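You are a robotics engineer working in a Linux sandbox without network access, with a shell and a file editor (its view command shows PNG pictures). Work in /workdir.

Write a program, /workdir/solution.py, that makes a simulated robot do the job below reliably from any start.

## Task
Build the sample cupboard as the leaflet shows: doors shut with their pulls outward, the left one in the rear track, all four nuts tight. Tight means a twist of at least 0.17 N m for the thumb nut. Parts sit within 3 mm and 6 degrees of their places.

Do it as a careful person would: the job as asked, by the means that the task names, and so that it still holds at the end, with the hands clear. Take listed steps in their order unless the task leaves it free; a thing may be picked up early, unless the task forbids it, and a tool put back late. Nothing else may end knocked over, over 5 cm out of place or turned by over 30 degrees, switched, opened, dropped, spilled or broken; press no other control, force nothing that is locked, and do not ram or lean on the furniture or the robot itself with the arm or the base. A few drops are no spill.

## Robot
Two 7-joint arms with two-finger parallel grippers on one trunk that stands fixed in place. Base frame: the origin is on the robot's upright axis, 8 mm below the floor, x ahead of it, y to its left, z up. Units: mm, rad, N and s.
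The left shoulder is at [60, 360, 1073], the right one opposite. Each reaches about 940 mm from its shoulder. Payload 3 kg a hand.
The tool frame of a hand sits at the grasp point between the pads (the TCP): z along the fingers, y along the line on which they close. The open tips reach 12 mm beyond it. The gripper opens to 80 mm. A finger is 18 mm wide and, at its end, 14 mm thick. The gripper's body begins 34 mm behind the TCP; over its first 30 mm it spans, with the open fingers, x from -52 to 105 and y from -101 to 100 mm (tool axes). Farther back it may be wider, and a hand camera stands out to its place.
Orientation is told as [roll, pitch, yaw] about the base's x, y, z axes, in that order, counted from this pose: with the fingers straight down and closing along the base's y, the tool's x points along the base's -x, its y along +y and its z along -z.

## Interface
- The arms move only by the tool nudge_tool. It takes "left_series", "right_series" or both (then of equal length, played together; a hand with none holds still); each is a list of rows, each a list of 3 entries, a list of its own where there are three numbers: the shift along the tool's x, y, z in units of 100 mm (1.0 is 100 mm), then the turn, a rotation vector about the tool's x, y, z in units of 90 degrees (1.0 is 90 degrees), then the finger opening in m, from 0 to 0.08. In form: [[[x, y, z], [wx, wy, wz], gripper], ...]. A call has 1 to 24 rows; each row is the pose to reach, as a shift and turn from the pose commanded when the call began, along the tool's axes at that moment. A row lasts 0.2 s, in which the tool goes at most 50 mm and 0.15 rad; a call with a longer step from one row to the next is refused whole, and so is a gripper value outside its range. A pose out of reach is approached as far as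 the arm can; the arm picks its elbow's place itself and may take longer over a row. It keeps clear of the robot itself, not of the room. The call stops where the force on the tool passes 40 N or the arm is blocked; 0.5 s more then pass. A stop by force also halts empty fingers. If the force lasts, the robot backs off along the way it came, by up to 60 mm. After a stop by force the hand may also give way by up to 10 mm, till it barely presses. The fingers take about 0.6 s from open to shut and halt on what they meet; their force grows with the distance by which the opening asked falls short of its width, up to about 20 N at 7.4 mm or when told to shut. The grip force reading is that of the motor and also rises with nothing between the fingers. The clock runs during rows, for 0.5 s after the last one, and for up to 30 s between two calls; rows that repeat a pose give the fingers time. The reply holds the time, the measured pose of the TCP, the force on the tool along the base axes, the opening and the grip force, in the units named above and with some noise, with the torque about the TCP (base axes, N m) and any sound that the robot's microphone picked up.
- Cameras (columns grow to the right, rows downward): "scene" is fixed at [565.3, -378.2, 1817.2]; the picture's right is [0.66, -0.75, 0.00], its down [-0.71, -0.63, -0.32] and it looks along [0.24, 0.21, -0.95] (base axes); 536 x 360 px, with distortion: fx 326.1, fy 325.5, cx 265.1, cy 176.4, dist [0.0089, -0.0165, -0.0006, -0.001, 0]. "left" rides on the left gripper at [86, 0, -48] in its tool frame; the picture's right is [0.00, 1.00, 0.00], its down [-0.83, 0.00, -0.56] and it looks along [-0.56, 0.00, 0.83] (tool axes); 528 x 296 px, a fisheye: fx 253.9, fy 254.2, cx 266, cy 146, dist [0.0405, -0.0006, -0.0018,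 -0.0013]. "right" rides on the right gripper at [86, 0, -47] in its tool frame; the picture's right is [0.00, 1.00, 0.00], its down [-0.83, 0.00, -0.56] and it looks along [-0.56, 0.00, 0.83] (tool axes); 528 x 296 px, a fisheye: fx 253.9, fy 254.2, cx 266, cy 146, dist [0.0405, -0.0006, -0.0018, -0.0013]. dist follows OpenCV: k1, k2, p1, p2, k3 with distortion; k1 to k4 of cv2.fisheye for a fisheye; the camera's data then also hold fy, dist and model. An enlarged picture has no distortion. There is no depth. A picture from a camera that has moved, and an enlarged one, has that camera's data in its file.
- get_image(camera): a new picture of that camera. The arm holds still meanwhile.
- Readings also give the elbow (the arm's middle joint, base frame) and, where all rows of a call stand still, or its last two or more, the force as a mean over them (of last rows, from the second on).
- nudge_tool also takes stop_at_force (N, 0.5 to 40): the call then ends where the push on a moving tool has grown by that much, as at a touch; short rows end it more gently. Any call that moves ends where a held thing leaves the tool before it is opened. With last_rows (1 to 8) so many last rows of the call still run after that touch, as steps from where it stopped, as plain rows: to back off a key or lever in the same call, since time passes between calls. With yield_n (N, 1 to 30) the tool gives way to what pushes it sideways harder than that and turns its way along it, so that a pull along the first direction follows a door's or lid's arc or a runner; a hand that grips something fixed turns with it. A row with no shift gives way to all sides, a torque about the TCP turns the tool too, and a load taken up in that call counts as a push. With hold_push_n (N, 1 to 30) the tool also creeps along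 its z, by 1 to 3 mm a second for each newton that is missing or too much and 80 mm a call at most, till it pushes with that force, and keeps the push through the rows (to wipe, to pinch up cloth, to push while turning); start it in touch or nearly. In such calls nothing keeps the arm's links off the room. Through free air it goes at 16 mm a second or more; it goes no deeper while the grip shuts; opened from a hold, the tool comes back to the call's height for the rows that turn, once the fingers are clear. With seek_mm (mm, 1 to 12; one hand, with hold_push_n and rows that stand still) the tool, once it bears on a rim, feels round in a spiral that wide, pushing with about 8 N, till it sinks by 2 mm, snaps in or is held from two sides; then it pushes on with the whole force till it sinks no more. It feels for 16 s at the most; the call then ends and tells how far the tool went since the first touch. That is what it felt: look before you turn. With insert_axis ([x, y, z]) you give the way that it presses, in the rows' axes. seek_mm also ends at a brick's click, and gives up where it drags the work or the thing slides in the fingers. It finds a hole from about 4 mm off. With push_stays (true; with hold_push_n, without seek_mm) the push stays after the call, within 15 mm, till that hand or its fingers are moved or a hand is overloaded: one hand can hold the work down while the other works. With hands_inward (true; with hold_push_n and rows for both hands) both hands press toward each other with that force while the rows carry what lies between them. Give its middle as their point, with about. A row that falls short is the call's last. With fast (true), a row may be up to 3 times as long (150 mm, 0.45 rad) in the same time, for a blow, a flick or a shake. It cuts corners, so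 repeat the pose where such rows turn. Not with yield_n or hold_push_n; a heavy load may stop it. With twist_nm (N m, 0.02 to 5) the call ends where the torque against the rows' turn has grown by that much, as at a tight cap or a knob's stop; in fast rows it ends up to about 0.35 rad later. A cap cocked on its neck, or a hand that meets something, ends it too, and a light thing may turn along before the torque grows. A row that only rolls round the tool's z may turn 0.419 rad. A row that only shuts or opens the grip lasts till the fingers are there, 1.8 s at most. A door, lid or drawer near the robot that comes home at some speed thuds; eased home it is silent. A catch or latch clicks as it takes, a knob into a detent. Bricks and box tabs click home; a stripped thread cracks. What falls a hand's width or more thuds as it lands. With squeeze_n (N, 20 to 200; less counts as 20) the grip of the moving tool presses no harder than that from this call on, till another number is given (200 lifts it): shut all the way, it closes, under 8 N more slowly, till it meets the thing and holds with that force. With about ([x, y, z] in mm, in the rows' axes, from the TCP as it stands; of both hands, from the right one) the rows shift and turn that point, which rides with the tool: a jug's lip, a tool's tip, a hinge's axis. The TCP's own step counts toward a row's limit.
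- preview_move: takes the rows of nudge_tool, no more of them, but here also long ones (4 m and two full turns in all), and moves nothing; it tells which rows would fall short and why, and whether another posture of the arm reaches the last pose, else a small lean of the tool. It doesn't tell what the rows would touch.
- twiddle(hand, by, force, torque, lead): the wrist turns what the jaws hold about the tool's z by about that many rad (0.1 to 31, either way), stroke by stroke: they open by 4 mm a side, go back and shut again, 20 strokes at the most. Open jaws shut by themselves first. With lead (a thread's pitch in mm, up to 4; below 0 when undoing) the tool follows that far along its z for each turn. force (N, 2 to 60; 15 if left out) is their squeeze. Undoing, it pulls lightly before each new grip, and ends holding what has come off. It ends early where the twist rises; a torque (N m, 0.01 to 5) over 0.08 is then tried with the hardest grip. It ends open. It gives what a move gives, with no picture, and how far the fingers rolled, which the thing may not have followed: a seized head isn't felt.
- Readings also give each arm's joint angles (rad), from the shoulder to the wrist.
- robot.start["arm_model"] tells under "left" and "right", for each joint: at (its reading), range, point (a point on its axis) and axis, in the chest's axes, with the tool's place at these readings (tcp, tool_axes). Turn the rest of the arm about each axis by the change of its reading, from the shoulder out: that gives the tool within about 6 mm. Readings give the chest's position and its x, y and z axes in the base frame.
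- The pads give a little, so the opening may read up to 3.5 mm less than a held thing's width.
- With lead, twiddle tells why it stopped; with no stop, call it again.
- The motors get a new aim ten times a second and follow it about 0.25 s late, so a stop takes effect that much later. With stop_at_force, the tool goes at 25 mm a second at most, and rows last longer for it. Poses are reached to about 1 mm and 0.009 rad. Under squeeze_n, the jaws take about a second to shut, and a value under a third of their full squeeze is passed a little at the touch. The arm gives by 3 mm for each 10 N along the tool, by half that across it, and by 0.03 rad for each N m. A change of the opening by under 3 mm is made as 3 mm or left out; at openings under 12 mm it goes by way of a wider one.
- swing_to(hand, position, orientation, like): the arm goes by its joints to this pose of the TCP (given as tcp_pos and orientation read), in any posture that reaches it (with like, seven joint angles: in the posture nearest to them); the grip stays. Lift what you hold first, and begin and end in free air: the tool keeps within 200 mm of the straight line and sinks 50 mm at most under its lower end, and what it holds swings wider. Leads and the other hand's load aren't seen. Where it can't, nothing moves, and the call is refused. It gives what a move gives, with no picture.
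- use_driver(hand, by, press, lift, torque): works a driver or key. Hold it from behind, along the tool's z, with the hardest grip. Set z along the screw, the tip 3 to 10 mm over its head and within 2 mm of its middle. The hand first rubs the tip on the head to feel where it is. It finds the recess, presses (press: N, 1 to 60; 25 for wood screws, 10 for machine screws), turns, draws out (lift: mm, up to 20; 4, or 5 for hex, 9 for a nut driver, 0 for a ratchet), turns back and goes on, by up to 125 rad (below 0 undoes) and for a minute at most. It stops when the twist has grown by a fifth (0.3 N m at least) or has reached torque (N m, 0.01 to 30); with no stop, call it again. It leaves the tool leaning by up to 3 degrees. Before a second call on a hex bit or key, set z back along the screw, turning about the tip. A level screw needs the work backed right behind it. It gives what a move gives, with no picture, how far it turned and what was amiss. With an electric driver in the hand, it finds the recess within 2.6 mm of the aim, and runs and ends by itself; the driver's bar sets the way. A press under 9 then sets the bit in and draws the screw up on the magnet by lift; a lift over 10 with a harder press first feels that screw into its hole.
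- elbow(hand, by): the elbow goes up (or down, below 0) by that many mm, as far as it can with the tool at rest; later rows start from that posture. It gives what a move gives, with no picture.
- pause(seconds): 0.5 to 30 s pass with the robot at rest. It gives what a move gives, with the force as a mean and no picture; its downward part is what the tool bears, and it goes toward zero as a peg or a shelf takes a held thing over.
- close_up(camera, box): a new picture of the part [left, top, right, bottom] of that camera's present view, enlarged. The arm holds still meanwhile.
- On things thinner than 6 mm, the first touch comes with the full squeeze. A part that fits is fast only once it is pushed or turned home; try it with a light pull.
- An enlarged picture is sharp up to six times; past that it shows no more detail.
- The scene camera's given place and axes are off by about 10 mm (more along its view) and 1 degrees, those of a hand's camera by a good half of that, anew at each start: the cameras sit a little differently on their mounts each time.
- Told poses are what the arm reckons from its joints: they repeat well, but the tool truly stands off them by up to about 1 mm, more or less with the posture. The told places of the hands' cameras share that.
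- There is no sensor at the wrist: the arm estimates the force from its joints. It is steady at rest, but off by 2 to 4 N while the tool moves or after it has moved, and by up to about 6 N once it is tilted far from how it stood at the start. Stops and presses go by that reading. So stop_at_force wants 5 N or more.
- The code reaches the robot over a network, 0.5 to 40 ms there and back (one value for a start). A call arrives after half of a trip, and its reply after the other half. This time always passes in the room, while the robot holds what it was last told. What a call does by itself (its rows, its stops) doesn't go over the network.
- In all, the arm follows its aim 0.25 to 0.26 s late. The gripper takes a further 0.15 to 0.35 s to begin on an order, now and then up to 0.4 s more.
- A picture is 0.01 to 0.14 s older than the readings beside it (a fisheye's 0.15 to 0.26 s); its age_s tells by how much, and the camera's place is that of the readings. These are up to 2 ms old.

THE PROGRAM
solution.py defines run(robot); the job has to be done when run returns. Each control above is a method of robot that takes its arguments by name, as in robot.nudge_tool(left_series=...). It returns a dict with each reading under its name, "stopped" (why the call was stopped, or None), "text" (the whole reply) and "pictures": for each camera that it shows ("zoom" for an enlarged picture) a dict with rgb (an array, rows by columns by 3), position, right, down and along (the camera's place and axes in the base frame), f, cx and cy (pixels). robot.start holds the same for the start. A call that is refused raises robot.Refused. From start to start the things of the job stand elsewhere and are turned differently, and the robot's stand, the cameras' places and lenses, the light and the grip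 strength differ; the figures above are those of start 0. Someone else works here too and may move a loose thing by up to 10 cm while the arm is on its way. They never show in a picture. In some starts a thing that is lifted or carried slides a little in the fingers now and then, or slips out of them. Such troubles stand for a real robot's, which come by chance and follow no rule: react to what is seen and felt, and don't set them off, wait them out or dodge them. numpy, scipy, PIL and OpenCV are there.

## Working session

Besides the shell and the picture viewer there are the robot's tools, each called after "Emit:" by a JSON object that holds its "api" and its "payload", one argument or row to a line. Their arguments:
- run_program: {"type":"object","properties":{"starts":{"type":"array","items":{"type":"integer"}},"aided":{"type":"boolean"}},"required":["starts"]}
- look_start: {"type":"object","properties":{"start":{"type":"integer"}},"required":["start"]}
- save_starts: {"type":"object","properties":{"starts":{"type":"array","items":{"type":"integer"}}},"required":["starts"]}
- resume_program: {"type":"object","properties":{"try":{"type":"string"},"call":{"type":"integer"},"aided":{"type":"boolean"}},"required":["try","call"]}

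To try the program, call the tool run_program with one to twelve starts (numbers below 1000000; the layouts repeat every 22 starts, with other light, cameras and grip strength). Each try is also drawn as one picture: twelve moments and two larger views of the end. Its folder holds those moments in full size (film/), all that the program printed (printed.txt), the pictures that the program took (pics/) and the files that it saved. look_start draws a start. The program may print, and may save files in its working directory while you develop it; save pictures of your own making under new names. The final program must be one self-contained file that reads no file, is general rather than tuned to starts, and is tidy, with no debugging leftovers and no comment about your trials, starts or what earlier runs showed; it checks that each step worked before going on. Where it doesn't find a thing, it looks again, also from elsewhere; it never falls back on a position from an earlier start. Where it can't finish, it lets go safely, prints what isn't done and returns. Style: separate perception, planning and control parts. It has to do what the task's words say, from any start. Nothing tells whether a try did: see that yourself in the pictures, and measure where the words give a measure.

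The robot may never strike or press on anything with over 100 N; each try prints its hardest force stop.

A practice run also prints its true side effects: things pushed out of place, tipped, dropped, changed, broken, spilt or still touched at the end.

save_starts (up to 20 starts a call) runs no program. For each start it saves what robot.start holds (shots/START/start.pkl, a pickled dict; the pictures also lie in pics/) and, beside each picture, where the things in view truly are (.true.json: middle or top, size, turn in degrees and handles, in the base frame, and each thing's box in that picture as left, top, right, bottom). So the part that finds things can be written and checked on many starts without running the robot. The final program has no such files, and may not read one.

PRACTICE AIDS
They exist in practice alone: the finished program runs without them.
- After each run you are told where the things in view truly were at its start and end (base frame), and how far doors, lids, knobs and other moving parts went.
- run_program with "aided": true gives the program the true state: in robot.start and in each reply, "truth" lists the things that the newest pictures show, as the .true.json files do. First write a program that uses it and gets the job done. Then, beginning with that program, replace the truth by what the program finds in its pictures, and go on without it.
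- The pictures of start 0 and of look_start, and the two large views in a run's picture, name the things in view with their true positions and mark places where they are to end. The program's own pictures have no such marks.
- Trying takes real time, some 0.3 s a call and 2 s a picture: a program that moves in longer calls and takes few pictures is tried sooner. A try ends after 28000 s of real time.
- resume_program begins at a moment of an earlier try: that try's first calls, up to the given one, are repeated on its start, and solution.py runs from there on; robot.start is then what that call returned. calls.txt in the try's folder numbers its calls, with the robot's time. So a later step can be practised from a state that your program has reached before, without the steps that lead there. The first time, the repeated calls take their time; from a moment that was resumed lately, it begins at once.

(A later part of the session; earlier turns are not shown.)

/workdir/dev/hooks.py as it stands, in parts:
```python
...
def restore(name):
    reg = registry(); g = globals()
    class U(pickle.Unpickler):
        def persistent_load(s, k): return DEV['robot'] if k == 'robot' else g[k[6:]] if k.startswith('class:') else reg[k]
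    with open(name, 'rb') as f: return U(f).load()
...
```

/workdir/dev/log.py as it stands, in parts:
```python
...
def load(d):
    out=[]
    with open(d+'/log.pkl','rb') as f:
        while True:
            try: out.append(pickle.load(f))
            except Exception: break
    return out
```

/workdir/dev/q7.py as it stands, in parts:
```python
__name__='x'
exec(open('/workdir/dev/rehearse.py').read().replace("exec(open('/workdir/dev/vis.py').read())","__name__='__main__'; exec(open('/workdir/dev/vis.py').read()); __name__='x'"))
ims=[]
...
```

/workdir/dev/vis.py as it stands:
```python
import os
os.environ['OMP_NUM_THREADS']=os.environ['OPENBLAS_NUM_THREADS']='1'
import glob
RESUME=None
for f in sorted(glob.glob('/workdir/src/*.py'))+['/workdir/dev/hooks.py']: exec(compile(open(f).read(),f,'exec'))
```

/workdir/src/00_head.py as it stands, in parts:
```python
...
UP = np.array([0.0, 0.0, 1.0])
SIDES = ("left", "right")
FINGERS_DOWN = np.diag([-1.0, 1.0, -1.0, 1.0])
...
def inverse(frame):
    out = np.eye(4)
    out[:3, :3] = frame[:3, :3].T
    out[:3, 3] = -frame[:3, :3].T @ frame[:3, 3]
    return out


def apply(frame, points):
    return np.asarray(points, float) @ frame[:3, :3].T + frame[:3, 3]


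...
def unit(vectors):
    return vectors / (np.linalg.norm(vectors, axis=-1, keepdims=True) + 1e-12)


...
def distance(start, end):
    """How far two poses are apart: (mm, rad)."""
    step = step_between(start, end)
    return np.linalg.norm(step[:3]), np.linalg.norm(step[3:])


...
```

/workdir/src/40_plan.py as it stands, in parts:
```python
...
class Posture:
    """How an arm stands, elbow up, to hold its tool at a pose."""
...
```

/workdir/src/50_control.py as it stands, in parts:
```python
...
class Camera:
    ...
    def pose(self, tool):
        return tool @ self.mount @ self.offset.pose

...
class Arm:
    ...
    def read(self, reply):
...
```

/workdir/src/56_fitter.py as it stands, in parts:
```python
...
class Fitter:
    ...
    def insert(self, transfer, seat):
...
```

Emit:
{"api": "run_program", "payload": {
  "starts": [132,133,134,135,136,137,138,139,140,141,142],
  "aided": true
}}

```text
start 132: the program ran to its end; ended at 941 s after 658 calls; force stops 0; side effects: cab nut3 is still touched; picture: runs/016_start132/film.png
truly, at the start (base frame, mm): cupboard base middle [741.0, -80.0, 832.0], turned 90.0 degrees; corner post middle [648.0, -310.0, 825.0], turned -84.0 degrees; corner post middle [708.0, -303.0, 825.0], turned -84.0 degrees; corner post middle [767.0, -297.0, 825.0], turned -84.0 degrees; corner post middle [827.0, -290.0, 825.0], turned -84.0 degrees; back panel middle [886.0, 240.0, 821.0], turned -94.0 degrees; side panel middle [751.0, 169.0, 821.0], turned -94.0 degrees; sliding door middle [766.0, 310.0, 820.0], turned -94.0 degrees; side panel middle [813.0, 165.0, 821.0], turned -94.0 degrees; sliding door middle [828.0, 306.0, 820.0], turned -94.0 degrees; divider panel middle [698.0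, 223.0, 791.0], turned -94.0 degrees; lipped shelf middle [905.0, -84.0, 760.0], turned -96.0 degrees; cupboard top middle [792.0, -472.0, 781.0], turned 179.0 degrees; thumb nut middle [612.0, 65.0, 756.0], turned 121.0 degrees; thumb nut middle [632.0, -10.0, 756.0], turned -81.0 degrees; thumb nut middle [606.0, -98.0, 756.0], turned -122.0 degrees
truly, at the end (base frame, mm): cupboard base middle [631.0, -58.0, 832.0], turned 86.0 degrees; corner post middle [695.0, 74.0, 829.0], turned -4.0 degrees; corner post middle [677.0, -196.0, 829.0], turned -93.0 degrees; corner post middle [585.0, 80.0, 829.0], turned -4.0 degrees; corner post middle [567.0, -189.0, 829.0], turned -5.0 degrees; back panel middle [576.0, -54.0, 828.0], turned -94.0 degrees; side panel middle [623.0, -187.0, 828.0], turned 176.0 degrees; sliding door middle [696.0, -4.0, 829.0], turned -94.0 degrees; side panel middle [641.0, 71.0, 828.0], turned -4.0 degrees; sliding door middle [676.0, -118.0, 829.0], turned 86.0 degrees; divider panel middle [632.0, -58.0, 798.0], turned -4.0 degrees; lipped shelf middle [631.0, -57.0, 844.0], turned -94.0 degrees; cupboard top middle [631.0, -57.0, 913.0], turned 86.0 degrees; thumb nut middle [607.0, 350.0, 756.0], turned 117.0 degrees; thumb nut middle [604.0, 291.0, 756.0], turned 6.0 degrees; thumb nut middle [603.0, 230.0, 756.0], turned -81.0 degrees
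the {arm.side} arm was stopped on its way")
<run_path>.Trouble: the left arm was stopped on its way

start 133: the program ran to its end; ended at 1384 s after 780 calls; force stops 0; side effects: cab nut2 on the floor; picture: runs/016_start133/film.png
truly, at the start (base frame, mm): cupboard base middle [700.0, -54.0, 823.0], turned -91.0 degrees; corner post middle [563.0, -280.0, 815.0], turned -98.0 degrees; corner post middle [623.0, -288.0, 815.0], turned -98.0 degrees; corner post middle [682.0, -296.0, 815.0], turned -98.0 degrees; corner post middle [742.0, -304.0, 815.0], turned -98.0 degrees; back panel middle [815.0, 253.0, 812.0], turned -94.0 degrees; side panel middle [679.0, 184.0, 812.0], turned -94.0 degrees; sliding door middle [696.0, 325.0, 810.0], turned -94.0 degrees; side panel middle [741.0, 179.0, 812.0], turned -94.0 degrees; sliding door middle [758.0, 320.0, 810.0], turned -94.0 degrees; divider panel middle [627.0, 238.0, 781.0], turned -94.0 degrees; lipped shelf middle [843.0, -48.0, 750.0], turned -95.0 degrees; cupboard top middle [675.0, -459.0, 771.0], turned 157.0 degrees; thumb nut middle [569.0, 112.0, 746.0], turned 36.0 degrees; thumb nut middle [575.0, -45.0, 746.0], turned -94.0 degrees; thumb nut middle [541.0, -111.0, 746.0], turned 177.0 degrees
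truly, at the end (base frame, mm): cupboard base middle [590.0, -46.0, 823.0], turned -96.0 degrees; corner post middle [630.0, -186.0, 819.0], turned -94.0 degrees; corner post middle [658.0, 83.0, 819.0], turned -96.0 degrees; corner post middle [549.0, 95.0, 819.0], turned -96.0 degrees; corner post middle [521.0, -174.0, 819.0], turned -95.0 degrees; back panel middle [644.0, -51.0, 819.0], turned -96.0 degrees; side panel middle [576.0, -174.0, 819.0], turned 173.0 degrees; sliding door middle [547.0, 17.0, 819.0], turned -96.0 degrees; side panel middle [603.0, 82.0, 819.0], turned -6.0 degrees; sliding door middle [523.0, -97.0, 819.0], turned 84.0 degrees; divider panel middle [589.0, -45.0, 788.0], turned 174.0 degrees; lipped shelf middle [589.0, -45.0, 835.0], turned -96.0 degrees; cupboard top middle [590.0, -45.0, 903.0], turned -96.0 degrees; thumb nut middle [630.0, -186.0, 902.0], turned 135.0 degrees; thumb nut middle [659.0, 83.0, 902.0], turned 167.0 degrees; thumb nut middle [-264.0, -768.0, 6.0], turned -135.0 degrees
seats[0].name} to its place")
<run_path>.Trouble: no arm can bring the front right nut to its place

start 134: the program ran to its end; ended at 1702 s after 759 calls; force stops 0; side effects: none; picture: runs/016_start134/film.png
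truly, at the start (base frame, mm): cupboard base middle [714.0, 8.0, 832.0], turned -94.0 degrees; corner post middle [666.0, -248.0, 824.0], turned -80.0 degrees; corner post middle [725.0, -237.0, 824.0], turned -80.0 degrees; corner post middle [784.0, -227.0, 824.0], turned -80.0 degrees; corner post middle [843.0, -216.0, 824.0], turned -80.0 degrees; back panel middle [878.0, 344.0, 821.0], turned -79.0 degrees; side panel middle [766.0, 241.0, 821.0], turned -79.0 degrees; sliding door middle [745.0, 381.0, 819.0], turned -79.0 degrees; side panel middle [827.0, 253.0, 821.0], turned -79.0 degrees; sliding door middle [806.0, 393.0, 819.0], turned -79.0 degrees; divider panel middle [702.0, 279.0, 790.0], turned -79.0 degrees; lipped shelf middle [858.0, 9.0, 759.0], turned -94.0 degrees; cupboard top middle [699.0, -389.0, 780.0], turned -177.0 degrees; thumb nut middle [600.0, 205.0, 755.0], turned 133.0 degrees; thumb nut middle [590.0, 114.0, 755.0], turned 12.0 degrees; thumb nut middle [568.0, -104.0, 755.0], turned -163.0 degrees
truly, at the end (base frame, mm): cupboard base middle [616.0, -11.0, 832.0], turned -94.0 degrees; corner post middle [680.0, 121.0, 828.0], turned -4.0 degrees; corner post middle [570.0, 128.0, 828.0], turned -5.0 degrees; corner post middle [661.0, -149.0, 828.0], turned -94.0 degrees; corner post middle [551.0, -141.0, 828.0], turned -3.0 degrees; back panel middle [670.0, -13.0, 828.0], turned -94.0 degrees; side panel middle [606.0, -139.0, 828.0], turned 176.0 degrees; sliding door middle [571.0, 50.0, 828.0], turned -94.0 degrees; side panel middle [625.0, 118.0, 828.0], turned -4.0 degrees; sliding door middle [551.0, -64.0, 828.0], turned 86.0 degrees; divider panel middle [615.0, -11.0, 797.0], turned 176.0 degrees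; lipped shelf middle [615.0, -11.0, 844.0], turned -94.0 degrees; cupboard top middle [615.0, -11.0, 912.0], turned -94.0 degrees; thumb nut middle [680.0, 120.0, 911.0], turned -36.0 degrees; thumb nut middle [571.0, 128.0, 911.0], turned -157.0 degrees; thumb nut middle [551.0, -141.0, 911.0], turned 29.0 degrees

start 135: the program ran to its end; ended at 621 s after 447 calls; force stops 0; side effects: cab divider is still touched; picture: runs/016_start135/film.png
truly, at the start (base frame, mm): cupboard base middle [697.0, 224.0, 815.0], turned -74.0 degrees; corner post middle [659.0, 14.0, 808.0], turned -76.0 degrees; corner post middle [717.0, 28.0, 808.0], turned -76.0 degrees; corner post middle [775.0, 42.0, 808.0], turned -76.0 degrees; corner post middle [834.0, 56.0, 808.0], turned -76.0 degrees; back panel middle [705.0, 606.0, 805.0], turned -82.0 degrees; side panel middle [586.0, 509.0, 805.0], turned -82.0 degrees; sliding door middle [573.0, 651.0, 803.0], turned -82.0 degrees; side panel middle [648.0, 518.0, 805.0], turned -82.0 degrees; sliding door middle [635.0, 659.0, 803.0], turned -82.0 degrees; divider panel middle [524.0, 552.0, 774.0], turned -82.0 degrees; lipped shelf middle [844.0, 310.0, 743.0], turned -73.0 degrees; cupboard top middle [811.0, -121.0, 764.0], turned 176.0 degrees; thumb nut middle [524.0, 369.0, 739.0], turned 6.0 degrees; thumb nut middle [594.0, 408.0, 739.0], turned -50.0 degrees; thumb nut middle [558.0, 256.0, 739.0], turned 66.0 degrees
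truly, at the end (base frame, mm): cupboard base middle [591.0, 198.0, 815.0], turned -74.0 degrees; corner post middle [501.0, 313.0, 812.0], turned 16.0 degrees; corner post middle [607.0, 344.0, 812.0], turned -76.0 degrees; corner post middle [575.0, 54.0, 812.0], turned 17.0 degrees; corner post middle [681.0, 83.0, 812.0], turned 15.0 degrees; back panel middle [644.0, 213.0, 812.0], turned -74.0 degrees; side panel middle [626.0, 74.0, 812.0], turned -164.0 degrees; sliding door middle [574.0, 651.0, 803.0], turned -82.0 degrees; side panel middle [555.0, 323.0, 812.0], turned 16.0 degrees; sliding door middle [635.0, 659.0, 803.0], turned -82.0 degrees; divider panel middle [591.0, 199.0, 952.0], turned -164.0 degrees; lipped shelf middle [844.0, 310.0, 743.0], turned -73.0 degrees; cupboard top middle [811.0, -121.0, 764.0], turned 176.0 degrees; thumb nut middle [799.0, 511.0, 739.0], turned -158.0 degrees; thumb nut middle [594.0, 408.0, 739.0], turned -50.0 degrees; thumb nut middle [762.0, 318.0, 739.0], turned 128.0 degrees
he {arm.side} arm was stopped on its way")
<run_path>.Trouble: the right arm was stopped on its way

start 136: the program ran to its end; ended at 1193 s after 721 calls; force stops 0; side effects: cab nut1 is still touched; picture: runs/016_start136/film.png
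truly, at the start (base frame, mm): cupboard base middle [593.0, -25.0, 831.0], turned -99.0 degrees; corner post middle [540.0, -276.0, 823.0], turned -96.0 degrees; corner post middle [600.0, -282.0, 823.0], turned -96.0 degrees; corner post middle [659.0, -288.0, 823.0], turned -96.0 degrees; corner post middle [719.0, -295.0, 823.0], turned -96.0 degrees; back panel middle [826.0, 248.0, 820.0], turned -103.0 degrees; side panel middle [681.0, 200.0, 820.0], turned -103.0 degrees; sliding door middle [720.0, 337.0, 818.0], turned -103.0 degrees; side panel middle [741.0, 186.0, 820.0], turned -103.0 degrees; sliding door middle [780.0, 323.0, 818.0], turned -103.0 degrees; divider panel middle [638.0, 262.0, 789.0], turned -103.0 degrees; lipped shelf middle [747.0, -78.0, 758.0], turned -109.0 degrees; cupboard top middle [564.0, -409.0, 779.0], turned 173.0 degrees; thumb nut middle [487.0, 155.0, 754.0], turned 82.0 degrees; thumb nut middle [486.0, 4.0, 754.0], turned -20.0 degrees; thumb nut middle [462.0, -140.0, 754.0], turned 84.0 degrees
truly, at the end (base frame, mm): cupboard base middle [505.0, -29.0, 831.0], turned -99.0 degrees; corner post middle [539.0, -171.0, 827.0], turned -99.0 degrees; corner post middle [472.0, 113.0, 827.0], turned -99.0 degrees; corner post middle [581.0, 96.0, 827.0], turned -101.0 degrees; corner post middle [430.0, -154.0, 827.0], turned -99.0 degrees; back panel middle [560.0, -37.0, 827.0], turned -99.0 degrees; side panel middle [486.0, -157.0, 827.0], turned 172.0 degrees; sliding door middle [466.0, 36.0, 827.0], turned -99.0 degrees; side panel middle [525.0, 99.0, 827.0], turned -8.0 degrees; sliding door middle [436.0, -76.0, 827.0], turned 81.0 degrees; divider panel middle [505.0, -29.0, 796.0], turned 171.0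 degrees; lipped shelf middle [505.0, -29.0, 843.0], turned -99.0 degrees; cupboard top middle [504.0, -29.0, 911.0], turned -99.0 degrees; thumb nut middle [511.0, 244.0, 754.0], turned 118.0 degrees; thumb nut middle [473.0, 113.0, 938.0], turned -77.0 degrees; thumb nut middle [430.0, -154.0, 910.0], turned 89.0 degrees
the {arm.side} arm was stopped on its way")
<run_path>.Trouble: the left arm was stopped on its way

start 137: the program ran to its end; ended at 293 s after 196 calls; force stops 1, the hardest at 40 N; side effects: none; picture: runs/016_start137/film.png
truly, at the start (base frame, mm): cupboard base middle [577.0, -193.0, 816.0], turned -102.0 degrees; corner post middle [400.0, -384.0, 809.0], turned -101.0 degrees; corner post middle [459.0, -396.0, 809.0], turned -101.0 degrees; corner post middle [517.0, -408.0, 809.0], turned -101.0 degrees; corner post middle [576.0, -420.0, 809.0], turned -101.0 degrees; back panel middle [743.0, 140.0, 805.0], turned -88.0 degrees; side panel middle [616.0, 56.0, 805.0], turned -88.0 degrees; sliding door middle [617.0, 198.0, 804.0], turned -88.0 degrees; side panel middle [678.0, 58.0, 805.0], turned -88.0 degrees; sliding door middle [679.0, 200.0, 804.0], turned -88.0 degrees; divider panel middle [558.0, 105.0, 775.0], turned -88.0 degrees; lipped shelf middle [721.0, -264.0, 744.0], turned -110.0 degrees; cupboard top middle [497.0, -563.0, 765.0], turned 170.0 degrees; thumb nut middle [484.0, -64.0, 740.0], turned 52.0 degrees; thumb nut middle [485.0, -125.0, 740.0], turned -92.0 degrees; thumb nut middle [429.0, -192.0, 740.0], turned -162.0 degrees
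truly, at the end (base frame, mm): cupboard base middle [493.0, -174.0, 816.0], turned -102.0 degrees; corner post middle [400.0, -384.0, 809.0], turned -101.0 degrees; corner post middle [459.0, -396.0, 809.0], turned -101.0 degrees; corner post middle [517.0, -408.0, 809.0], turned -101.0 degrees; corner post middle [411.0, -294.0, 813.0], turned 168.0 degrees; back panel middle [743.0, 140.0, 805.0], turned -88.0 degrees; side panel middle [616.0, 56.0, 805.0], turned -88.0 degrees; sliding door middle [617.0, 198.0, 804.0], turned -88.0 degrees; side panel middle [678.0, 58.0, 805.0], turned -88.0 degrees; sliding door middle [679.0, 200.0, 804.0], turned -88.0 degrees; divider panel middle [558.0, 105.0, 775.0], turned -88.0 degrees; lipped shelf middle [721.0, -264.0, 744.0], turned -110.0 degrees; cupboard top middle [497.0, -563.0, 765.0], turned 170.0 degrees; thumb nut middle [686.0, -118.0, 740.0], turned -95.0 degrees; thumb nut middle [649.0, -438.0, 740.0], turned -105.0 degrees; thumb nut middle [724.0, -66.0, 740.0], turned -174.0 degrees
the {arm.side} arm was stopped on its way")
<run_path>.Trouble: the left arm was stopped on its way

start 138: the program ran to its end; ended at 1822 s after 810 calls; force stops 0; side effects: none; picture: runs/016_start138/film.png
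truly, at the start (base frame, mm): cupboard base middle [607.0, 161.0, 834.0], turned -81.0 degrees; corner post middle [569.0, -92.0, 826.0], turned -90.0 degrees; corner post middle [629.0, -92.0, 826.0], turned -90.0 degrees; corner post middle [689.0, -92.0, 826.0], turned -90.0 degrees; corner post middle [749.0, -92.0, 826.0], turned -90.0 degrees; back panel middle [695.0, 474.0, 823.0], turned -86.0 degrees; side panel middle [571.0, 385.0, 823.0], turned -86.0 degrees; sliding door middle [567.0, 527.0, 821.0], turned -86.0 degrees; side panel middle [633.0, 389.0, 823.0], turned -86.0 degrees; sliding door middle [628.0, 531.0, 821.0], turned -86.0 degrees; divider panel middle [512.0, 430.0, 792.0], turned -86.0 degrees; lipped shelf middle [738.0, 156.0, 761.0], turned -82.0 degrees; cupboard top middle [728.0, -236.0, 782.0], turned -165.0 degrees; thumb nut middle [446.0, 233.0, 757.0], turned 169.0 degrees; thumb nut middle [466.0, 184.0, 757.0], turned -20.0 degrees; thumb nut middle [419.0, 168.0, 757.0], turned -85.0 degrees
truly, at the end (base frame, mm): cupboard base middle [482.0, 121.0, 834.0], turned -82.0 degrees; corner post middle [518.0, 262.0, 830.0], turned -82.0 degrees; corner post middle [409.0, 247.0, 830.0], turned -83.0 degrees; corner post middle [555.0, -5.0, 830.0], turned -80.0 degrees; corner post middle [446.0, -20.0, 830.0], turned -82.0 degrees; back panel middle [536.0, 128.0, 830.0], turned -82.0 degrees; side panel middle [464.0, 248.0, 830.0], turned 8.0 degrees; sliding door middle [430.0, 56.0, 830.0], turned 98.0 degrees; side panel middle [499.0, -7.0, 830.0], turned -172.0 degrees; sliding door middle [426.0, 171.0, 830.0], turned -82.0 degrees; divider panel middle [480.0, 121.0, 799.0], turned -172.0 degrees;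 lipped shelf middle [481.0, 121.0, 846.0], turned -82.0 degrees; cupboard top middle [483.0, 121.0, 914.0], turned -82.0 degrees; thumb nut middle [409.0, 248.0, 913.0], turned 118.0 degrees; thumb nut middle [518.0, 263.0, 913.0], turned 78.0 degrees; thumb nut middle [446.0, -20.0, 913.0], turned 34.0 degrees

start 139: the program ran to its end; ended at 257 s after 163 calls; force stops 0; side effects: cab post0 is still touched; pressed on wallx- with the arm or base; picture: runs/016_start139/film.png
truly, at the start (base frame, mm): cupboard base middle [627.0, 83.0, 827.0], turned -77.0 degrees; corner post middle [585.0, -166.0, 819.0], turned -71.0 degrees; corner post middle [642.0, -146.0, 819.0], turned -71.0 degrees; corner post middle [699.0, -126.0, 819.0], turned -71.0 degrees; corner post middle [755.0, -107.0, 819.0], turned -71.0 degrees; back panel middle [592.0, 455.0, 816.0], turned -62.0 degrees; side panel middle [515.0, 323.0, 816.0], turned -62.0 degrees; sliding door middle [453.0, 451.0, 814.0], turned -62.0 degrees; side panel middle [570.0, 352.0, 816.0], turned -62.0 degrees; sliding door middle [508.0, 480.0, 814.0], turned -62.0 degrees; divider panel middle [442.0, 340.0, 785.0], turned -62.0 degrees; lipped shelf middle [753.0, 129.0, 754.0], turned -80.0 degrees; cupboard top middle [711.0, -289.0, 775.0], turned -173.0 degrees; thumb nut middle [485.0, 212.0, 750.0], turned 128.0 degrees; thumb nut middle [477.0, 150.0, 750.0], turned -124.0 degrees; thumb nut middle [496.0, 92.0, 750.0], turned 72.0 degrees
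truly, at the end (base frame, mm): cupboard base middle [525.0, 58.0, 827.0], turned -77.0 degrees; corner post middle [436.0, 182.0, 992.0], turned -77.0 degrees; corner post middle [642.0, -146.0, 819.0], turned -71.0 degrees; corner post middle [699.0, -126.0, 819.0], turned -71.0 degrees; corner post middle [755.0, -107.0, 819.0], turned -71.0 degrees; back panel middle [592.0, 455.0, 816.0], turned -62.0 degrees; side panel middle [515.0, 323.0, 816.0], turned -62.0 degrees; sliding door middle [453.0, 451.0, 814.0], turned -62.0 degrees; side panel middle [570.0, 352.0, 816.0], turned -62.0 degrees; sliding door middle [508.0, 480.0, 814.0], turned -62.0 degrees; divider panel middle [442.0, 340.0, 785.0], turned -62.0 degrees; lipped shelf middle [753.0, 129.0, 754.0], turned -80.0 degrees; cupboard top middle [711.0, -289.0, 775.0], turned -173.0 degrees; thumb nut middle [696.0, 432.0, 750.0], turned -39.0 degrees; thumb nut middle [701.0, 309.0, 750.0], turned -21.0 degrees; thumb nut middle [724.0, 377.0, 750.0], turned 174.0 degrees
the {arm.side} arm was stopped on its way")
<run_path>.Trouble: the left arm was stopped on its way

start 140: the program ran to its end; ended at 1651 s after 816 calls; force stops 0; side effects: cab nut2 on the floor; picture: runs/016_start140/film.png
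truly, at the start (base frame, mm): cupboard base middle [725.0, 74.0, 817.0], turned -86.0 degrees; corner post middle [653.0, -151.0, 809.0], turned -85.0 degrees; corner post middle [713.0, -146.0, 809.0], turned -85.0 degrees; corner post middle [772.0, -141.0, 809.0], turned -85.0 degrees; corner post middle [832.0, -135.0, 809.0], turned -85.0 degrees; back panel middle [860.0, 422.0, 806.0], turned -95.0 degrees; side panel middle [724.0, 353.0, 806.0], turned -95.0 degrees; sliding door middle [742.0, 494.0, 804.0], turned -95.0 degrees; side panel middle [786.0, 348.0, 806.0], turned -95.0 degrees; sliding door middle [804.0, 489.0, 804.0], turned -95.0 degrees; divider panel middle [672.0, 408.0, 775.0], turned -95.0 degrees; lipped shelf middle [857.0, 120.0, 744.0], turned -86.0 degrees; cupboard top middle [759.0, -263.0, 765.0], turned -177.0 degrees; thumb nut middle [596.0, 240.0, 740.0], turned -115.0 degrees; thumb nut middle [611.0, 133.0, 740.0], turned -79.0 degrees; thumb nut middle [556.0, 61.0, 740.0], turned 10.0 degrees
truly, at the end (base frame, mm): cupboard base middle [601.0, 68.0, 817.0], turned -87.0 degrees; corner post middle [648.0, 205.0, 813.0], turned 3.0 degrees; corner post middle [538.0, 200.0, 813.0], turned -87.0 degrees; corner post middle [664.0, -63.0, 813.0], turned -87.0 degrees; corner post middle [554.0, -70.0, 813.0], turned -176.0 degrees; back panel middle [656.0, 71.0, 813.0], turned -87.0 degrees; side panel middle [609.0, -60.0, 813.0], turned -177.0 degrees; sliding door middle [549.0, 123.0, 813.0], turned -87.0 degrees; side panel middle [594.0, 196.0, 813.0], turned 3.0 degrees; sliding door middle [544.0, 7.0, 813.0], turned 93.0 degrees; divider panel middle [600.0, 68.0, 782.0], turned -177.0 degrees; lipped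 shelf middle [601.0, 68.0, 829.0], turned -86.0 degrees; cupboard top middle [601.0, 68.0, 897.0], turned -87.0 degrees; thumb nut middle [648.0, 206.0, 896.0], turned 51.0 degrees; thumb nut middle [664.0, -64.0, 896.0], turned 20.0 degrees; thumb nut middle [-21.0, 367.0, 4.0], turned -173.0 degrees

start 141: the program ran to its end; ended at 1698 s after 853 calls; force stops 0; side effects: cab nut3 on the floor; picture: runs/016_start141/film.png
truly, at the start (base frame, mm): cupboard base middle [740.0, -51.0, 815.0], turned -99.0 degrees; corner post middle [625.0, -261.0, 808.0], turned -97.0 degrees; corner post middle [684.0, -269.0, 808.0], turned -97.0 degrees; corner post middle [744.0, -277.0, 808.0], turned -97.0 degrees; corner post middle [803.0, -284.0, 808.0], turned -97.0 degrees; back panel middle [901.0, 295.0, 804.0], turned -86.0 degrees; side panel middle [777.0, 205.0, 804.0], turned -86.0 degrees; sliding door middle [773.0, 347.0, 803.0], turned -86.0 degrees; side panel middle [839.0, 210.0, 804.0], turned -86.0 degrees; sliding door middle [835.0, 352.0, 803.0], turned -86.0 degrees; divider panel middle [718.0, 251.0, 774.0], turned -86.0 degrees; lipped shelf middle [903.0, -88.0, 743.0], turned -95.0 degrees; cupboard top middle [731.0, -467.0, 764.0], turned -178.0 degrees; thumb nut middle [586.0, 51.0, 739.0], turned -34.0 degrees; thumb nut middle [604.0, -7.0, 739.0], turned 101.0 degrees; thumb nut middle [612.0, -102.0, 739.0], turned -83.0 degrees
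truly, at the end (base frame, mm): cupboard base middle [645.0, -46.0, 815.0], turned -95.0 degrees; corner post middle [712.0, 83.0, 812.0], turned -4.0 degrees; corner post middle [603.0, 94.0, 812.0], turned -97.0 degrees; corner post middle [687.0, -186.0, 812.0], turned -95.0 degrees; corner post middle [577.0, -175.0, 812.0], turned -95.0 degrees; back panel middle [699.0, -52.0, 811.0], turned -96.0 degrees; side panel middle [632.0, -174.0, 811.0], turned 174.0 degrees; sliding door middle [601.0, 16.0, 812.0], turned -95.0 degrees; side panel middle [657.0, 82.0, 811.0], turned -5.0 degrees; sliding door middle [579.0, -98.0, 812.0], turned 85.0 degrees; divider panel middle [645.0, -46.0, 781.0], turned 175.0 degrees; lipped shelf middle [645.0, -45.0, 827.0], turned -96.0 degrees; cupboard top middle [644.0, -46.0, 896.0], turned -95.0 degrees; thumb nut middle [712.0, 84.0, 895.0], turned 174.0 degrees; thumb nut middle [687.0, -185.0, 895.0], turned -109.0 degrees; thumb nut middle [603.0, 94.0, 895.0], turned -160.0 degrees

start 142: the program ran to its end; ended at 1807 s after 831 calls; force stops 0; side effects: none; picture: runs/016_start142/film.png
truly, at the start (base frame, mm): cupboard base middle [660.0, 159.0, 833.0], turned -81.0 degrees; corner post middle [681.0, -71.0, 826.0], turned -76.0 degrees; corner post middle [739.0, -56.0, 826.0], turned -76.0 degrees; corner post middle [797.0, -42.0, 826.0], turned -76.0 degrees; corner post middle [855.0, -27.0, 826.0], turned -76.0 degrees; back panel middle [735.0, 506.0, 822.0], turned -74.0 degrees; side panel middle [632.0, 392.0, 822.0], turned -74.0 degrees; sliding door middle [598.0, 530.0, 821.0], turned -74.0 degrees; side panel middle [692.0, 410.0, 822.0], turned -74.0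 degrees; sliding door middle [658.0, 548.0, 821.0], turned -74.0 degrees; divider panel middle [565.0, 424.0, 792.0], turned -74.0 degrees; lipped shelf middle [802.0, 153.0, 761.0], turned -76.0 degrees; cupboard top middle [760.0, -257.0, 782.0], turned -161.0 degrees; thumb nut middle [465.0, 333.0, 757.0], turned -164.0 degrees; thumb nut middle [523.0, 104.0, 757.0], turned 81.0 degrees; thumb nut middle [564.0, 50.0, 757.0], turned -92.0 degrees
truly, at the end (base frame, mm): cupboard base middle [540.0, 116.0, 833.0], turned -81.0 degrees; corner post middle [464.0, 240.0, 830.0], turned 8.0 degrees; corner post middle [573.0, 258.0, 830.0], turned 10.0 degrees; corner post middle [507.0, -26.0, 830.0], turned 9.0 degrees; corner post middle [616.0, -9.0, 830.0], turned 12.0 degrees; back panel middle [595.0, 125.0, 829.0], turned -81.0 degrees; side panel middle [519.0, 243.0, 829.0], turned 9.0 degrees; sliding door middle [482.0, 165.0, 830.0], turned -81.0 degrees; side panel middle [560.0, -12.0, 829.0], turned -171.0 degrees; sliding door middle [489.0, 49.0, 830.0], turned 99.0 degrees; divider panel middle [540.0, 116.0, 799.0], turned -171.0 degrees; lipped shelf middle [539.0, 116.0, 845.0], turned -81.0 degrees; cupboard top middle [541.0, 117.0, 914.0], turned -81.0 degrees; thumb nut middle [464.0, 241.0, 913.0], turned -45.0 degrees; thumb nut middle [573.0, 258.0, 913.0], turned -56.0 degrees; thumb nut middle [616.0, -8.0, 913.0], turned -158.0 degrees
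```

```bash
cd /workdir; cat dev/d; for s in 132 133 134 135 136 137 138 139 140 141 142; do echo "-- $s"; grep -E "TROUBLE|SLIP|found" runs/016_start$s/dbg.txt | cut -c1-170; done
```

```text
#!/bin/bash
# dev/d RUN [grep -E pattern]
grep '^\[' /workdir/runs/$1/dbg.txt | grep -E "${2:-.}" | sed -E 's/ +/ /g; s/ [0-9]+s c[0-9]+\]//; s/^\[//; s/\[ /[/g; s/ \]/]/g' | cut -c1-${W:-170}
-- 132
[653 936s c53] TROUBLE the left arm was stopped on its way lower>screw_on>make_way>go><genexpr>>try_to_go
[656 939s c53] TROUBLE the left arm was stopped on its way present>take_aim>sight>visit>try_to_go
[658 941s c53] TROUBLE the left arm was stopped on its way fit_one>insert>present>take_aim>sight>visit>try_to_go
-- 133
[109 171s c23] TROUBLE the thumb nut isn't where it was make_room>put_aside>take>grasp>measure
[117 180s c23]   found thumb nut (546.1 -193.2 738.8|-0.000 0.000 y0.00) (614.9 -228.4 739.0|-0.000 -0.000 y-0.00)
[772 1375s c62] TROUBLE no arm can bring the front right nut to its place fit_one>plan
[776 1379s c63] TROUBLE no arm can bring the front right nut to its place fit_one>plan
[780 1384s c63] TROUBLE no arm can bring the front right nut to its place fit_one>plan
-- 134
-- 135
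[365 501s c35] TROUBLE the right arm was stopped on its way present>take_aim>sight>visit>try_to_go
[443 618s c39] TROUBLE the right arm was stopped on its way present>take_aim>sight>visit>try_to_go
[445 619s c39] TROUBLE the right arm was stopped on its way present>take_aim>sight>visit>try_to_go
[447 621s c39] TROUBLE the right arm was stopped on its way fit_one>insert>present>take_aim>sight>visit>try_to_go
-- 136
[409 603s c45] TROUBLE the side panel jams lower>sink
[583 843s c54] TROUBLE the door jams lower>sink
[716 1188s c62] TROUBLE the left arm was stopped on its way present>take_aim>sight>visit>try_to_go
[719 1191s c62] TROUBLE the left arm was stopped on its way present>take_aim>sight>visit>try_to_go
[721 1194s c63] TROUBLE the left arm was stopped on its way fit_one>insert>present>take_aim>sight>visit>try_to_go
-- 137
[186 280s c26] TROUBLE the left arm was stopped on its way fit_one>insert>take>grasp>go_over>make_way>go><genexpr>>try_to_go
[191 287s c27] TROUBLE the left arm was stopped on its way fit_one>insert>take>grasp>go_over>make_way>go><genexpr>>try_to_go
[196 293s c27] TROUBLE the left arm was stopped on its way fit_one>insert>take>grasp>go_over>make_way>go><genexpr>>try_to_go
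-- 138
[66 82s c18] TROUBLE the thumb nut isn't between the fingers make_room>put_aside>take>grasp
[76 102s c18]   found thumb nut (465.6 181.8 750.8|0.001 -0.001 y0.00) (497.6 93.5 749.8|-0.000 -0.000 y-0.00)
-- 139
[151 242s c25] TROUBLE the left arm was stopped on its way present>take_aim>sight>visit>try_to_go
[157 250s c26] TROUBLE the left arm was stopped on its way present>take_aim>sight>visit>try_to_go
[163 257s c27] TROUBLE the left arm was stopped on its way fit_one>insert>present>take_aim>sight>visit>try_to_go
-- 140
[63 79s c17] TROUBLE the thumb nut isn't where it was make_room>put_aside>take>grasp>measure
[70 85s c18]   found thumb nut (594.8 241.6 732.1|-0.000 -0.000 y0.00) (560.9 199.9 732.1|0.000 -0.000 y0.00)
[626 879s c54] TROUBLE the top jams lower>sink
-- 141
[419 585s c43] SLIP (813.3 204.3 773.3|0.078 0.010 y-86.12) (812.7 207.7 739.2|0.081 0.007 y-85.56) stopped in row 7 (left hand): the held thing left the tool; the comman
[419 585s c43] TROUBLE the side panel slipped out of the fingers fit_one>insert>take>move>follow
[428 597s c45]   found rack (775.4 285.3 729.5|0.001 -0.001 y-85.62) (776.1 285.7 729.7|0.001 -0.002 y-85.53)
[428 597s c45]   found divider (684.4 248.5 739.3|0.000 0.000 y-84.65) (688.1 245.5 739.4|0.000 0.000 y-83.29)
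[428 597s c45]   found side panel (812.7 207.7 739.2|0.081 0.007 y-85.56) (817.4 207.7 739.3|0.081 0.008 y-84.20)
[428 597s c45]   found door (738.4 344.6 738.9|-0.001 0.001 y-86.80) (740.6 342.8 738.8|-0.000 0.001 y-85.98)
[428 597s c45]   found door (799.3 349.2 739.0|-0.000 0.000 y-86.14) (802.5 349.5 739.1|0.000 0.001 y-85.58)
[473 663s c47] SLIP (685.2 247.2 772.6|-0.005 -0.004 y-85.36) (685.5 248.3 739.3|-0.001 -0.001 y-85.53) stopped in row 7 (left hand): the held thing left the tool; the co
[473 663s c47] TROUBLE the divider slipped out of the fingers fit_one>insert>take>move>follow
[480 670s c48]   found rack (774.9 285.1 729.7|0.001 -0.002 y-87.78) (776.4 285.1 730.0|0.000 -0.001 y-85.47)
[480 670s c48]   found divider (685.5 248.3 739.3|-0.001 -0.001 y-85.53) (688.1 241.4 739.1|-0.001 -0.001 y-84.51)
[480 670s c48]   found door (741.7 343.5 738.8|-0.000 0.001 y-88.23) (740.8 344.9 738.9|-0.000 0.001 y-85.49)
[480 670s c48]   found door (803.8 347.8 739.1|0.000 0.001 y-87.83) (802.7 348.4 739.1|0.000 0.001 y-87.23)
-- 142
[648 905s c50] TROUBLE the top jams lower>sink
```

```bash
cd /workdir && cat dev/calls.py; cat > dev/stops.py <<'E'
import sys,re; sys.path.insert(0,'/workdir/dev')
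from log import load
import numpy as np
np.set_printoptions(precision=2,suppress=True,linewidth=200)
for run in sys.argv[1:]:
    last=None
    for i,(n,kw,r) in enumerate(load('/workdir/runs/'+run)):
        if isinstance(r,str): print(run,i,'REFUSED',r[:200]); continue
        ex=[k for k in r if 'reach' in k]
        if n=='nudge_tool' and 'stop_at_force' not in kw and (r['stopped'] or ex):
            s='left' if 'left_series' in kw else 'right'
            if last is None or i>last+7: print(run[-3:],i,(r['stopped'] or '')[:210],[(k,r[k]) for k in ex],np.array(r[s+'_tcp_pos']),np.array(r[s+'_orientation']),np.array(r[s+'_joint angles']),r[s+'_elbow'])
            last=i
E
python3 dev/stops.py 016_start13{2,5,6,7,9}; python3 -c "
import pickle; s=pickle.load(open('shots/0/start.pkl','rb'))
for k in ('left','right'): print([[round(x,2) for x in r] for r in s['arm_model'][k]['range']])"
```

```text
import sys; sys.path.insert(0,'/workdir/dev')
from log import load
import numpy as np
np.set_printoptions(precision=2,suppress=True,linewidth=220)
L=load('runs/'+sys.argv[1]); a,b=int(sys.argv[2]),int(sys.argv[3])
for i in range(a,min(b+1,len(L))):
    n,kw,r=L[i]
    if not isinstance(r,dict): print(i,n,'REFUSED',r); continue
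    side=kw.get('hand') or kw.get('camera') or ('left' if 'left_series' in kw else 'right')
    ex={k:v for k,v in r.items() if k not in ('text','pictures','truth','clock') and not k.startswith(('left_','right_','chest')) and v is not None}
    k2={k:(len(v) if 'series' in k else v) for k,v in kw.items() if k not in('box',)}
    if n in('close_up','pause') and '-a' not in sys.argv: continue
    print(i,'%.1f'%r.get('clock',0),n[:7],k2,*[r.get(side+'_'+k) for k in ('tcp_pos','orientation','contact_force','finger_gap')+(('joint angles','elbow') if '-j' in sys.argv else ())],ex)
    if '-t' in sys.argv: print(r['text'])
132 653 stopped in row 13 (left hand): the arm was blocked; the commanded pose is now the measured one [] [ 324.8  266.2 1182.7] [ 0.   -0.   -0.08] [ 0.51 -0.91 -0.11  2.54 -0.09  1.51  0.37] [-109.0, 464.1, 1331.9]
135 365  [('right hand out of reach, approached as far as the arm can', 'row 10 (row 10: the arm would meet the other arm; short by 32.0 mm and 0.07 rad)')] [ 394.1   86.2 1182.6] [ 0.01 -0.28  0.72] [-0.09 -0.31  0.93  2.06  0.27  1.01  0.01] [16.1, -290.2, 1389.2]
135 443  [('right hand out of reach, approached as far as the arm can', 'row 12 (row 12: the arm would meet the other arm; short by 41.0 mm and 0.07 rad)')] [ 427.    -6.4 1182. ] [ 0.01 -0.29  1.42] [-0.2  -0.43  0.78  2.14  0.57  1.18 -1.05] [-3.0, -288.2, 1384.9]
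136 716 stopped in row 15 (left hand): the arm was blocked (forearm on something outside); the commanded pose is now the measured one [] [ 310.1  390.2 1184.3] [-0.07 -0.24 -1.68] [ 0.94 -1.33 -0.66  2.49 -0.41  1.8  -1.08] [-71.0, 625.0, 1211.9]
137 186 stopped in row 10 (left hand): the arm was blocked; the commanded pose is now the measured one [] [ 357.3  145.  1182.6] [-0.03 -0.12 -0.33] [ 0.95 -0.72 -0.25  2.45 -0.19  1.28  0.47] [-8.9, 492.2, 1362.9]
139 151 stopped in row 6 (left hand): the arm was blocked (forearm on something outside); the commanded pose is now the measured one [] [ 451.4  318.3 1114.6] [-0.01 -0.27 -1.57] [ 0.62 -0.6  -0.55  2.48 -0.04  1.17 -1.41] [-13.1, 465.1, 1374.0]
[[-2.86, 2.86], [-1.73, 1.73], [-2.86, 2.86], [0.1, 3.04], [-2.86, 2.86], [-0.58, 3.12], [-3.65, 2.08]]
[[-2.86, 2.86], [-1.73, 1.73], [-2.86, 2.86], [0.1, 3.04], [-2.86, 2.86], [-0.58, 3.12], [-3.65, 2.08]]
```

View /workdir/runs/016_start139/film.png

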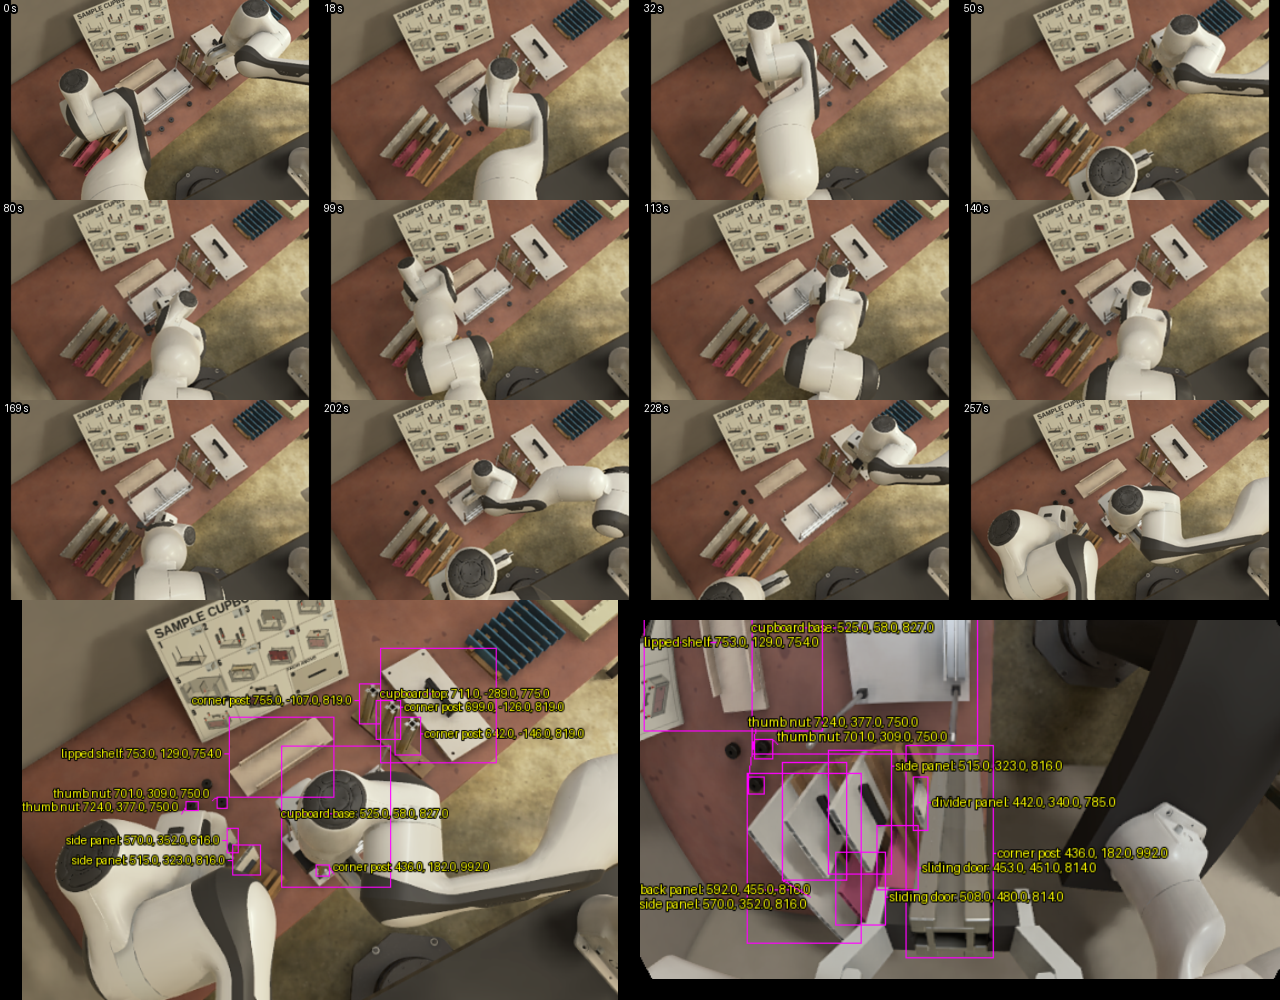

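```bash
cd /workdir && cat > dev/swiv.py <<'E'
exec(open('/workdir/dev/vis.py').read())
def tool_of(r,s): return pose(r[s+'_tcp_pos'],Rotation.from_euler('xyz',r[s+'_orientation']).as_rotvec())@FINGERS_DOWN
def swivel(arm,T,e):
    P=Posture(arm,T); a=unit(P.wrist-arm.shoulder); u=unit(UP-a[2]*a); d=np.array(e)-arm.shoulder
    return np.arctan2(d@np.cross(u,a)*arm.sign,d@u),P
if __name__=='__main__' and len(sys.argv)>3:
  for k in range(1,len(sys.argv),4):
    run,s,a,b=sys.argv[k:k+4]; a,b=int(a),int(b); print(run)
    job=restore(sorted(glob.glob(f'runs/{run}/job_*.pkl'))[0])['job']; arm=job.arms[SIDES.index(s)]; L=load('runs/'+run); last=None
    for i,(n,kw,r) in enumerate(L):
        if a<=i<=b and (s+'_series' in kw or kw.get('hand')==s):
            T=tool_of(r,s); w,P=swivel(arm,T,r[s+'_elbow'])
            if last is None or distance(T,last)[0]>40 or n=='elbow' or r['stopped']: print(i,n[:5],len(kw.get(s+'_series',[])),np.int32(T[:3,3]),np.round(r[s+'_orientation'],1),'sw %.2f st %.0f'%(w,P.stretch),np.round(r[s+'_joint angles'],1),'wall %.0f'%-apply(inverse(job.scene.corner),r[s+'_elbow'])[1],(r['stopped'] or '')[8:18])
            last=T
E
python3 dev/swiv.py 016_start139 left 120 163 016_start136 left 670 721 016_start137 left 150 190 016_start132 left 625 654
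```

```text
016_start139
120 nudge 3 [697 433 758] [0.  0.6 1. ] sw -0.22 st 652 [-0.1  1.  -0.2  1.3  0.6  1.3  0.5] wall 262 
121 nudge 4 [697 432 812] [0.  0.6 1. ] sw -0.21 st 644 [-0.1  0.9 -0.2  1.4  0.6  1.4  0.5] wall 262 
122 nudge 19 [ 309  279 1183] [ 0. -0.  0.] sw -0.03 st 361 [ 0.3 -1.   0.   2.6  0.   1.5  0.3] wall 127 
136 nudge 4 [ 309  389 1182] [-0. -0.  0.] sw 0.28 st 356 [ 0.2 -1.  -0.2  2.6 -0.2  1.6  0.1] wall 120 
147 nudge 14 [ 626  329 1128] [ 0.  -0.3 -1.6] sw -0.06 st 549 [ 0.8  0.1 -0.9  1.9  0.4  1.3 -1.8] wall 260 
151 nudge 9 [ 451  318 1114] [-0.  -0.3 -1.6] sw 0.36 st 392 [ 0.6 -0.6 -0.6  2.5 -0.   1.2 -1.4] wall 110 in row 6 (
153 nudge 6 [ 626  329 1128] [ 0.  -0.3 -1.6] sw -0.05 st 549 [ 0.7  0.1 -0.8  1.9  0.4  1.3 -1.8] wall 258 
157 nudge 9 [ 441  324 1121] [ 0.  -0.3 -1.6] sw 0.35 st 386 [ 0.5 -0.6 -0.5  2.5 -0.   1.2 -1.4] wall 112 in row 7 (
159 nudge 9 [ 554  369 1128] [-0.  -0.3 -2.5] sw 0.05 st 539 [ 0.8 -0.1 -0.9  1.9  0.1  1.5 -2.6] wall 228 
163 nudge 9 [ 433  349 1127] [-0.  -0.3 -2. ] sw 0.42 st 413 [ 0.6 -0.6 -0.6  2.4 -0.1  1.4 -1.9] wall 102 in row 6 (
016_start136
671 nudge 20 [ 615  -18 1140] [-0.  -0.  -2.6] sw -0.11 st 646 [ 0.8  0.4 -0.2  1.4  0.1  1.4 -2.1] wall 425 
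672 nudge 3 [ 614  -18 1056] [ 0.  -0.  -2.6] sw -0.09 st 614 [ 0.8  0.4 -0.2  1.6  0.1  1.2 -2.1] wall 428 
676 nudge 11 [ 407   68 1057] [-0.   0.  -1.3] sw 0.06 st 413 [ 0.9 -0.3 -0.2  2.4 -0.1  1.  -0.6] wall 315 
695 nudge 13 [ 310  280 1183] [-0.  0.  0.] sw 0.15 st 363 [ 0.5 -1.  -0.1  2.6 -0.1  1.5  0.4] wall 263 
704 nudge 4 [ 310  390 1184] [-0.  0.  0.] sw 0.46 st 359 [ 0.4 -1.1 -0.3  2.6 -0.3  1.6  0.2] wall 263 
716 nudge 20 [ 310  390 1184] [-0.1 -0.2 -1.7] sw 1.22 st 378 [ 0.9 -1.3 -0.7  2.5 -0.4  1.8 -1.1] wall 97 in row 15 
719 nudge 14 [ 311  390 1184] [-0.1 -0.2 -1.7] sw 1.22 st 378 [ 0.9 -1.3 -0.7  2.5 -0.4  1.8 -1.1] wall 97 in row 2 (
721 nudge 14 [ 314  388 1185] [-0.1 -0.2 -1.7] sw 1.21 st 380 [ 0.9 -1.3 -0.7  2.5 -0.4  1.8 -1.1] wall 97 in row 2 (
016_start137
186 nudge 12 [ 357  145 1182] [-0.  -0.1 -0.3] sw 0.23 st 397 [ 1.  -0.7 -0.2  2.4 -0.2  1.3  0.5] wall 91 in row 10 
016_start132
627 nudge 9 [ 311  280 1183] [-0.  0. -0.] sw 0.01 st 363 [ 0.3 -1.  -0.   2.6 -0.   1.5  0.3] wall 140 
638 nudge 20 [ 715  -14 1079] [-0.   0.  -2.4] sw -0.04 st 701 [ 0.5  0.8 -0.   0.9  0.   1.5 -1.9] wall 336 
643 nudge 9 [ 541   33 1058] [ 0.   0.  -1.3] sw -0.02 st 530 [ 0.8  0.1 -0.2  2.   0.   1.1 -0.7] wall 270 
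653 nudge 13 [ 324  266 1182] [ 0.  -0.  -0.1] sw 0.14 st 371 [ 0.5 -0.9 -0.1  2.5 -0.1  1.5  0.4] wall 102 in row 13 
```

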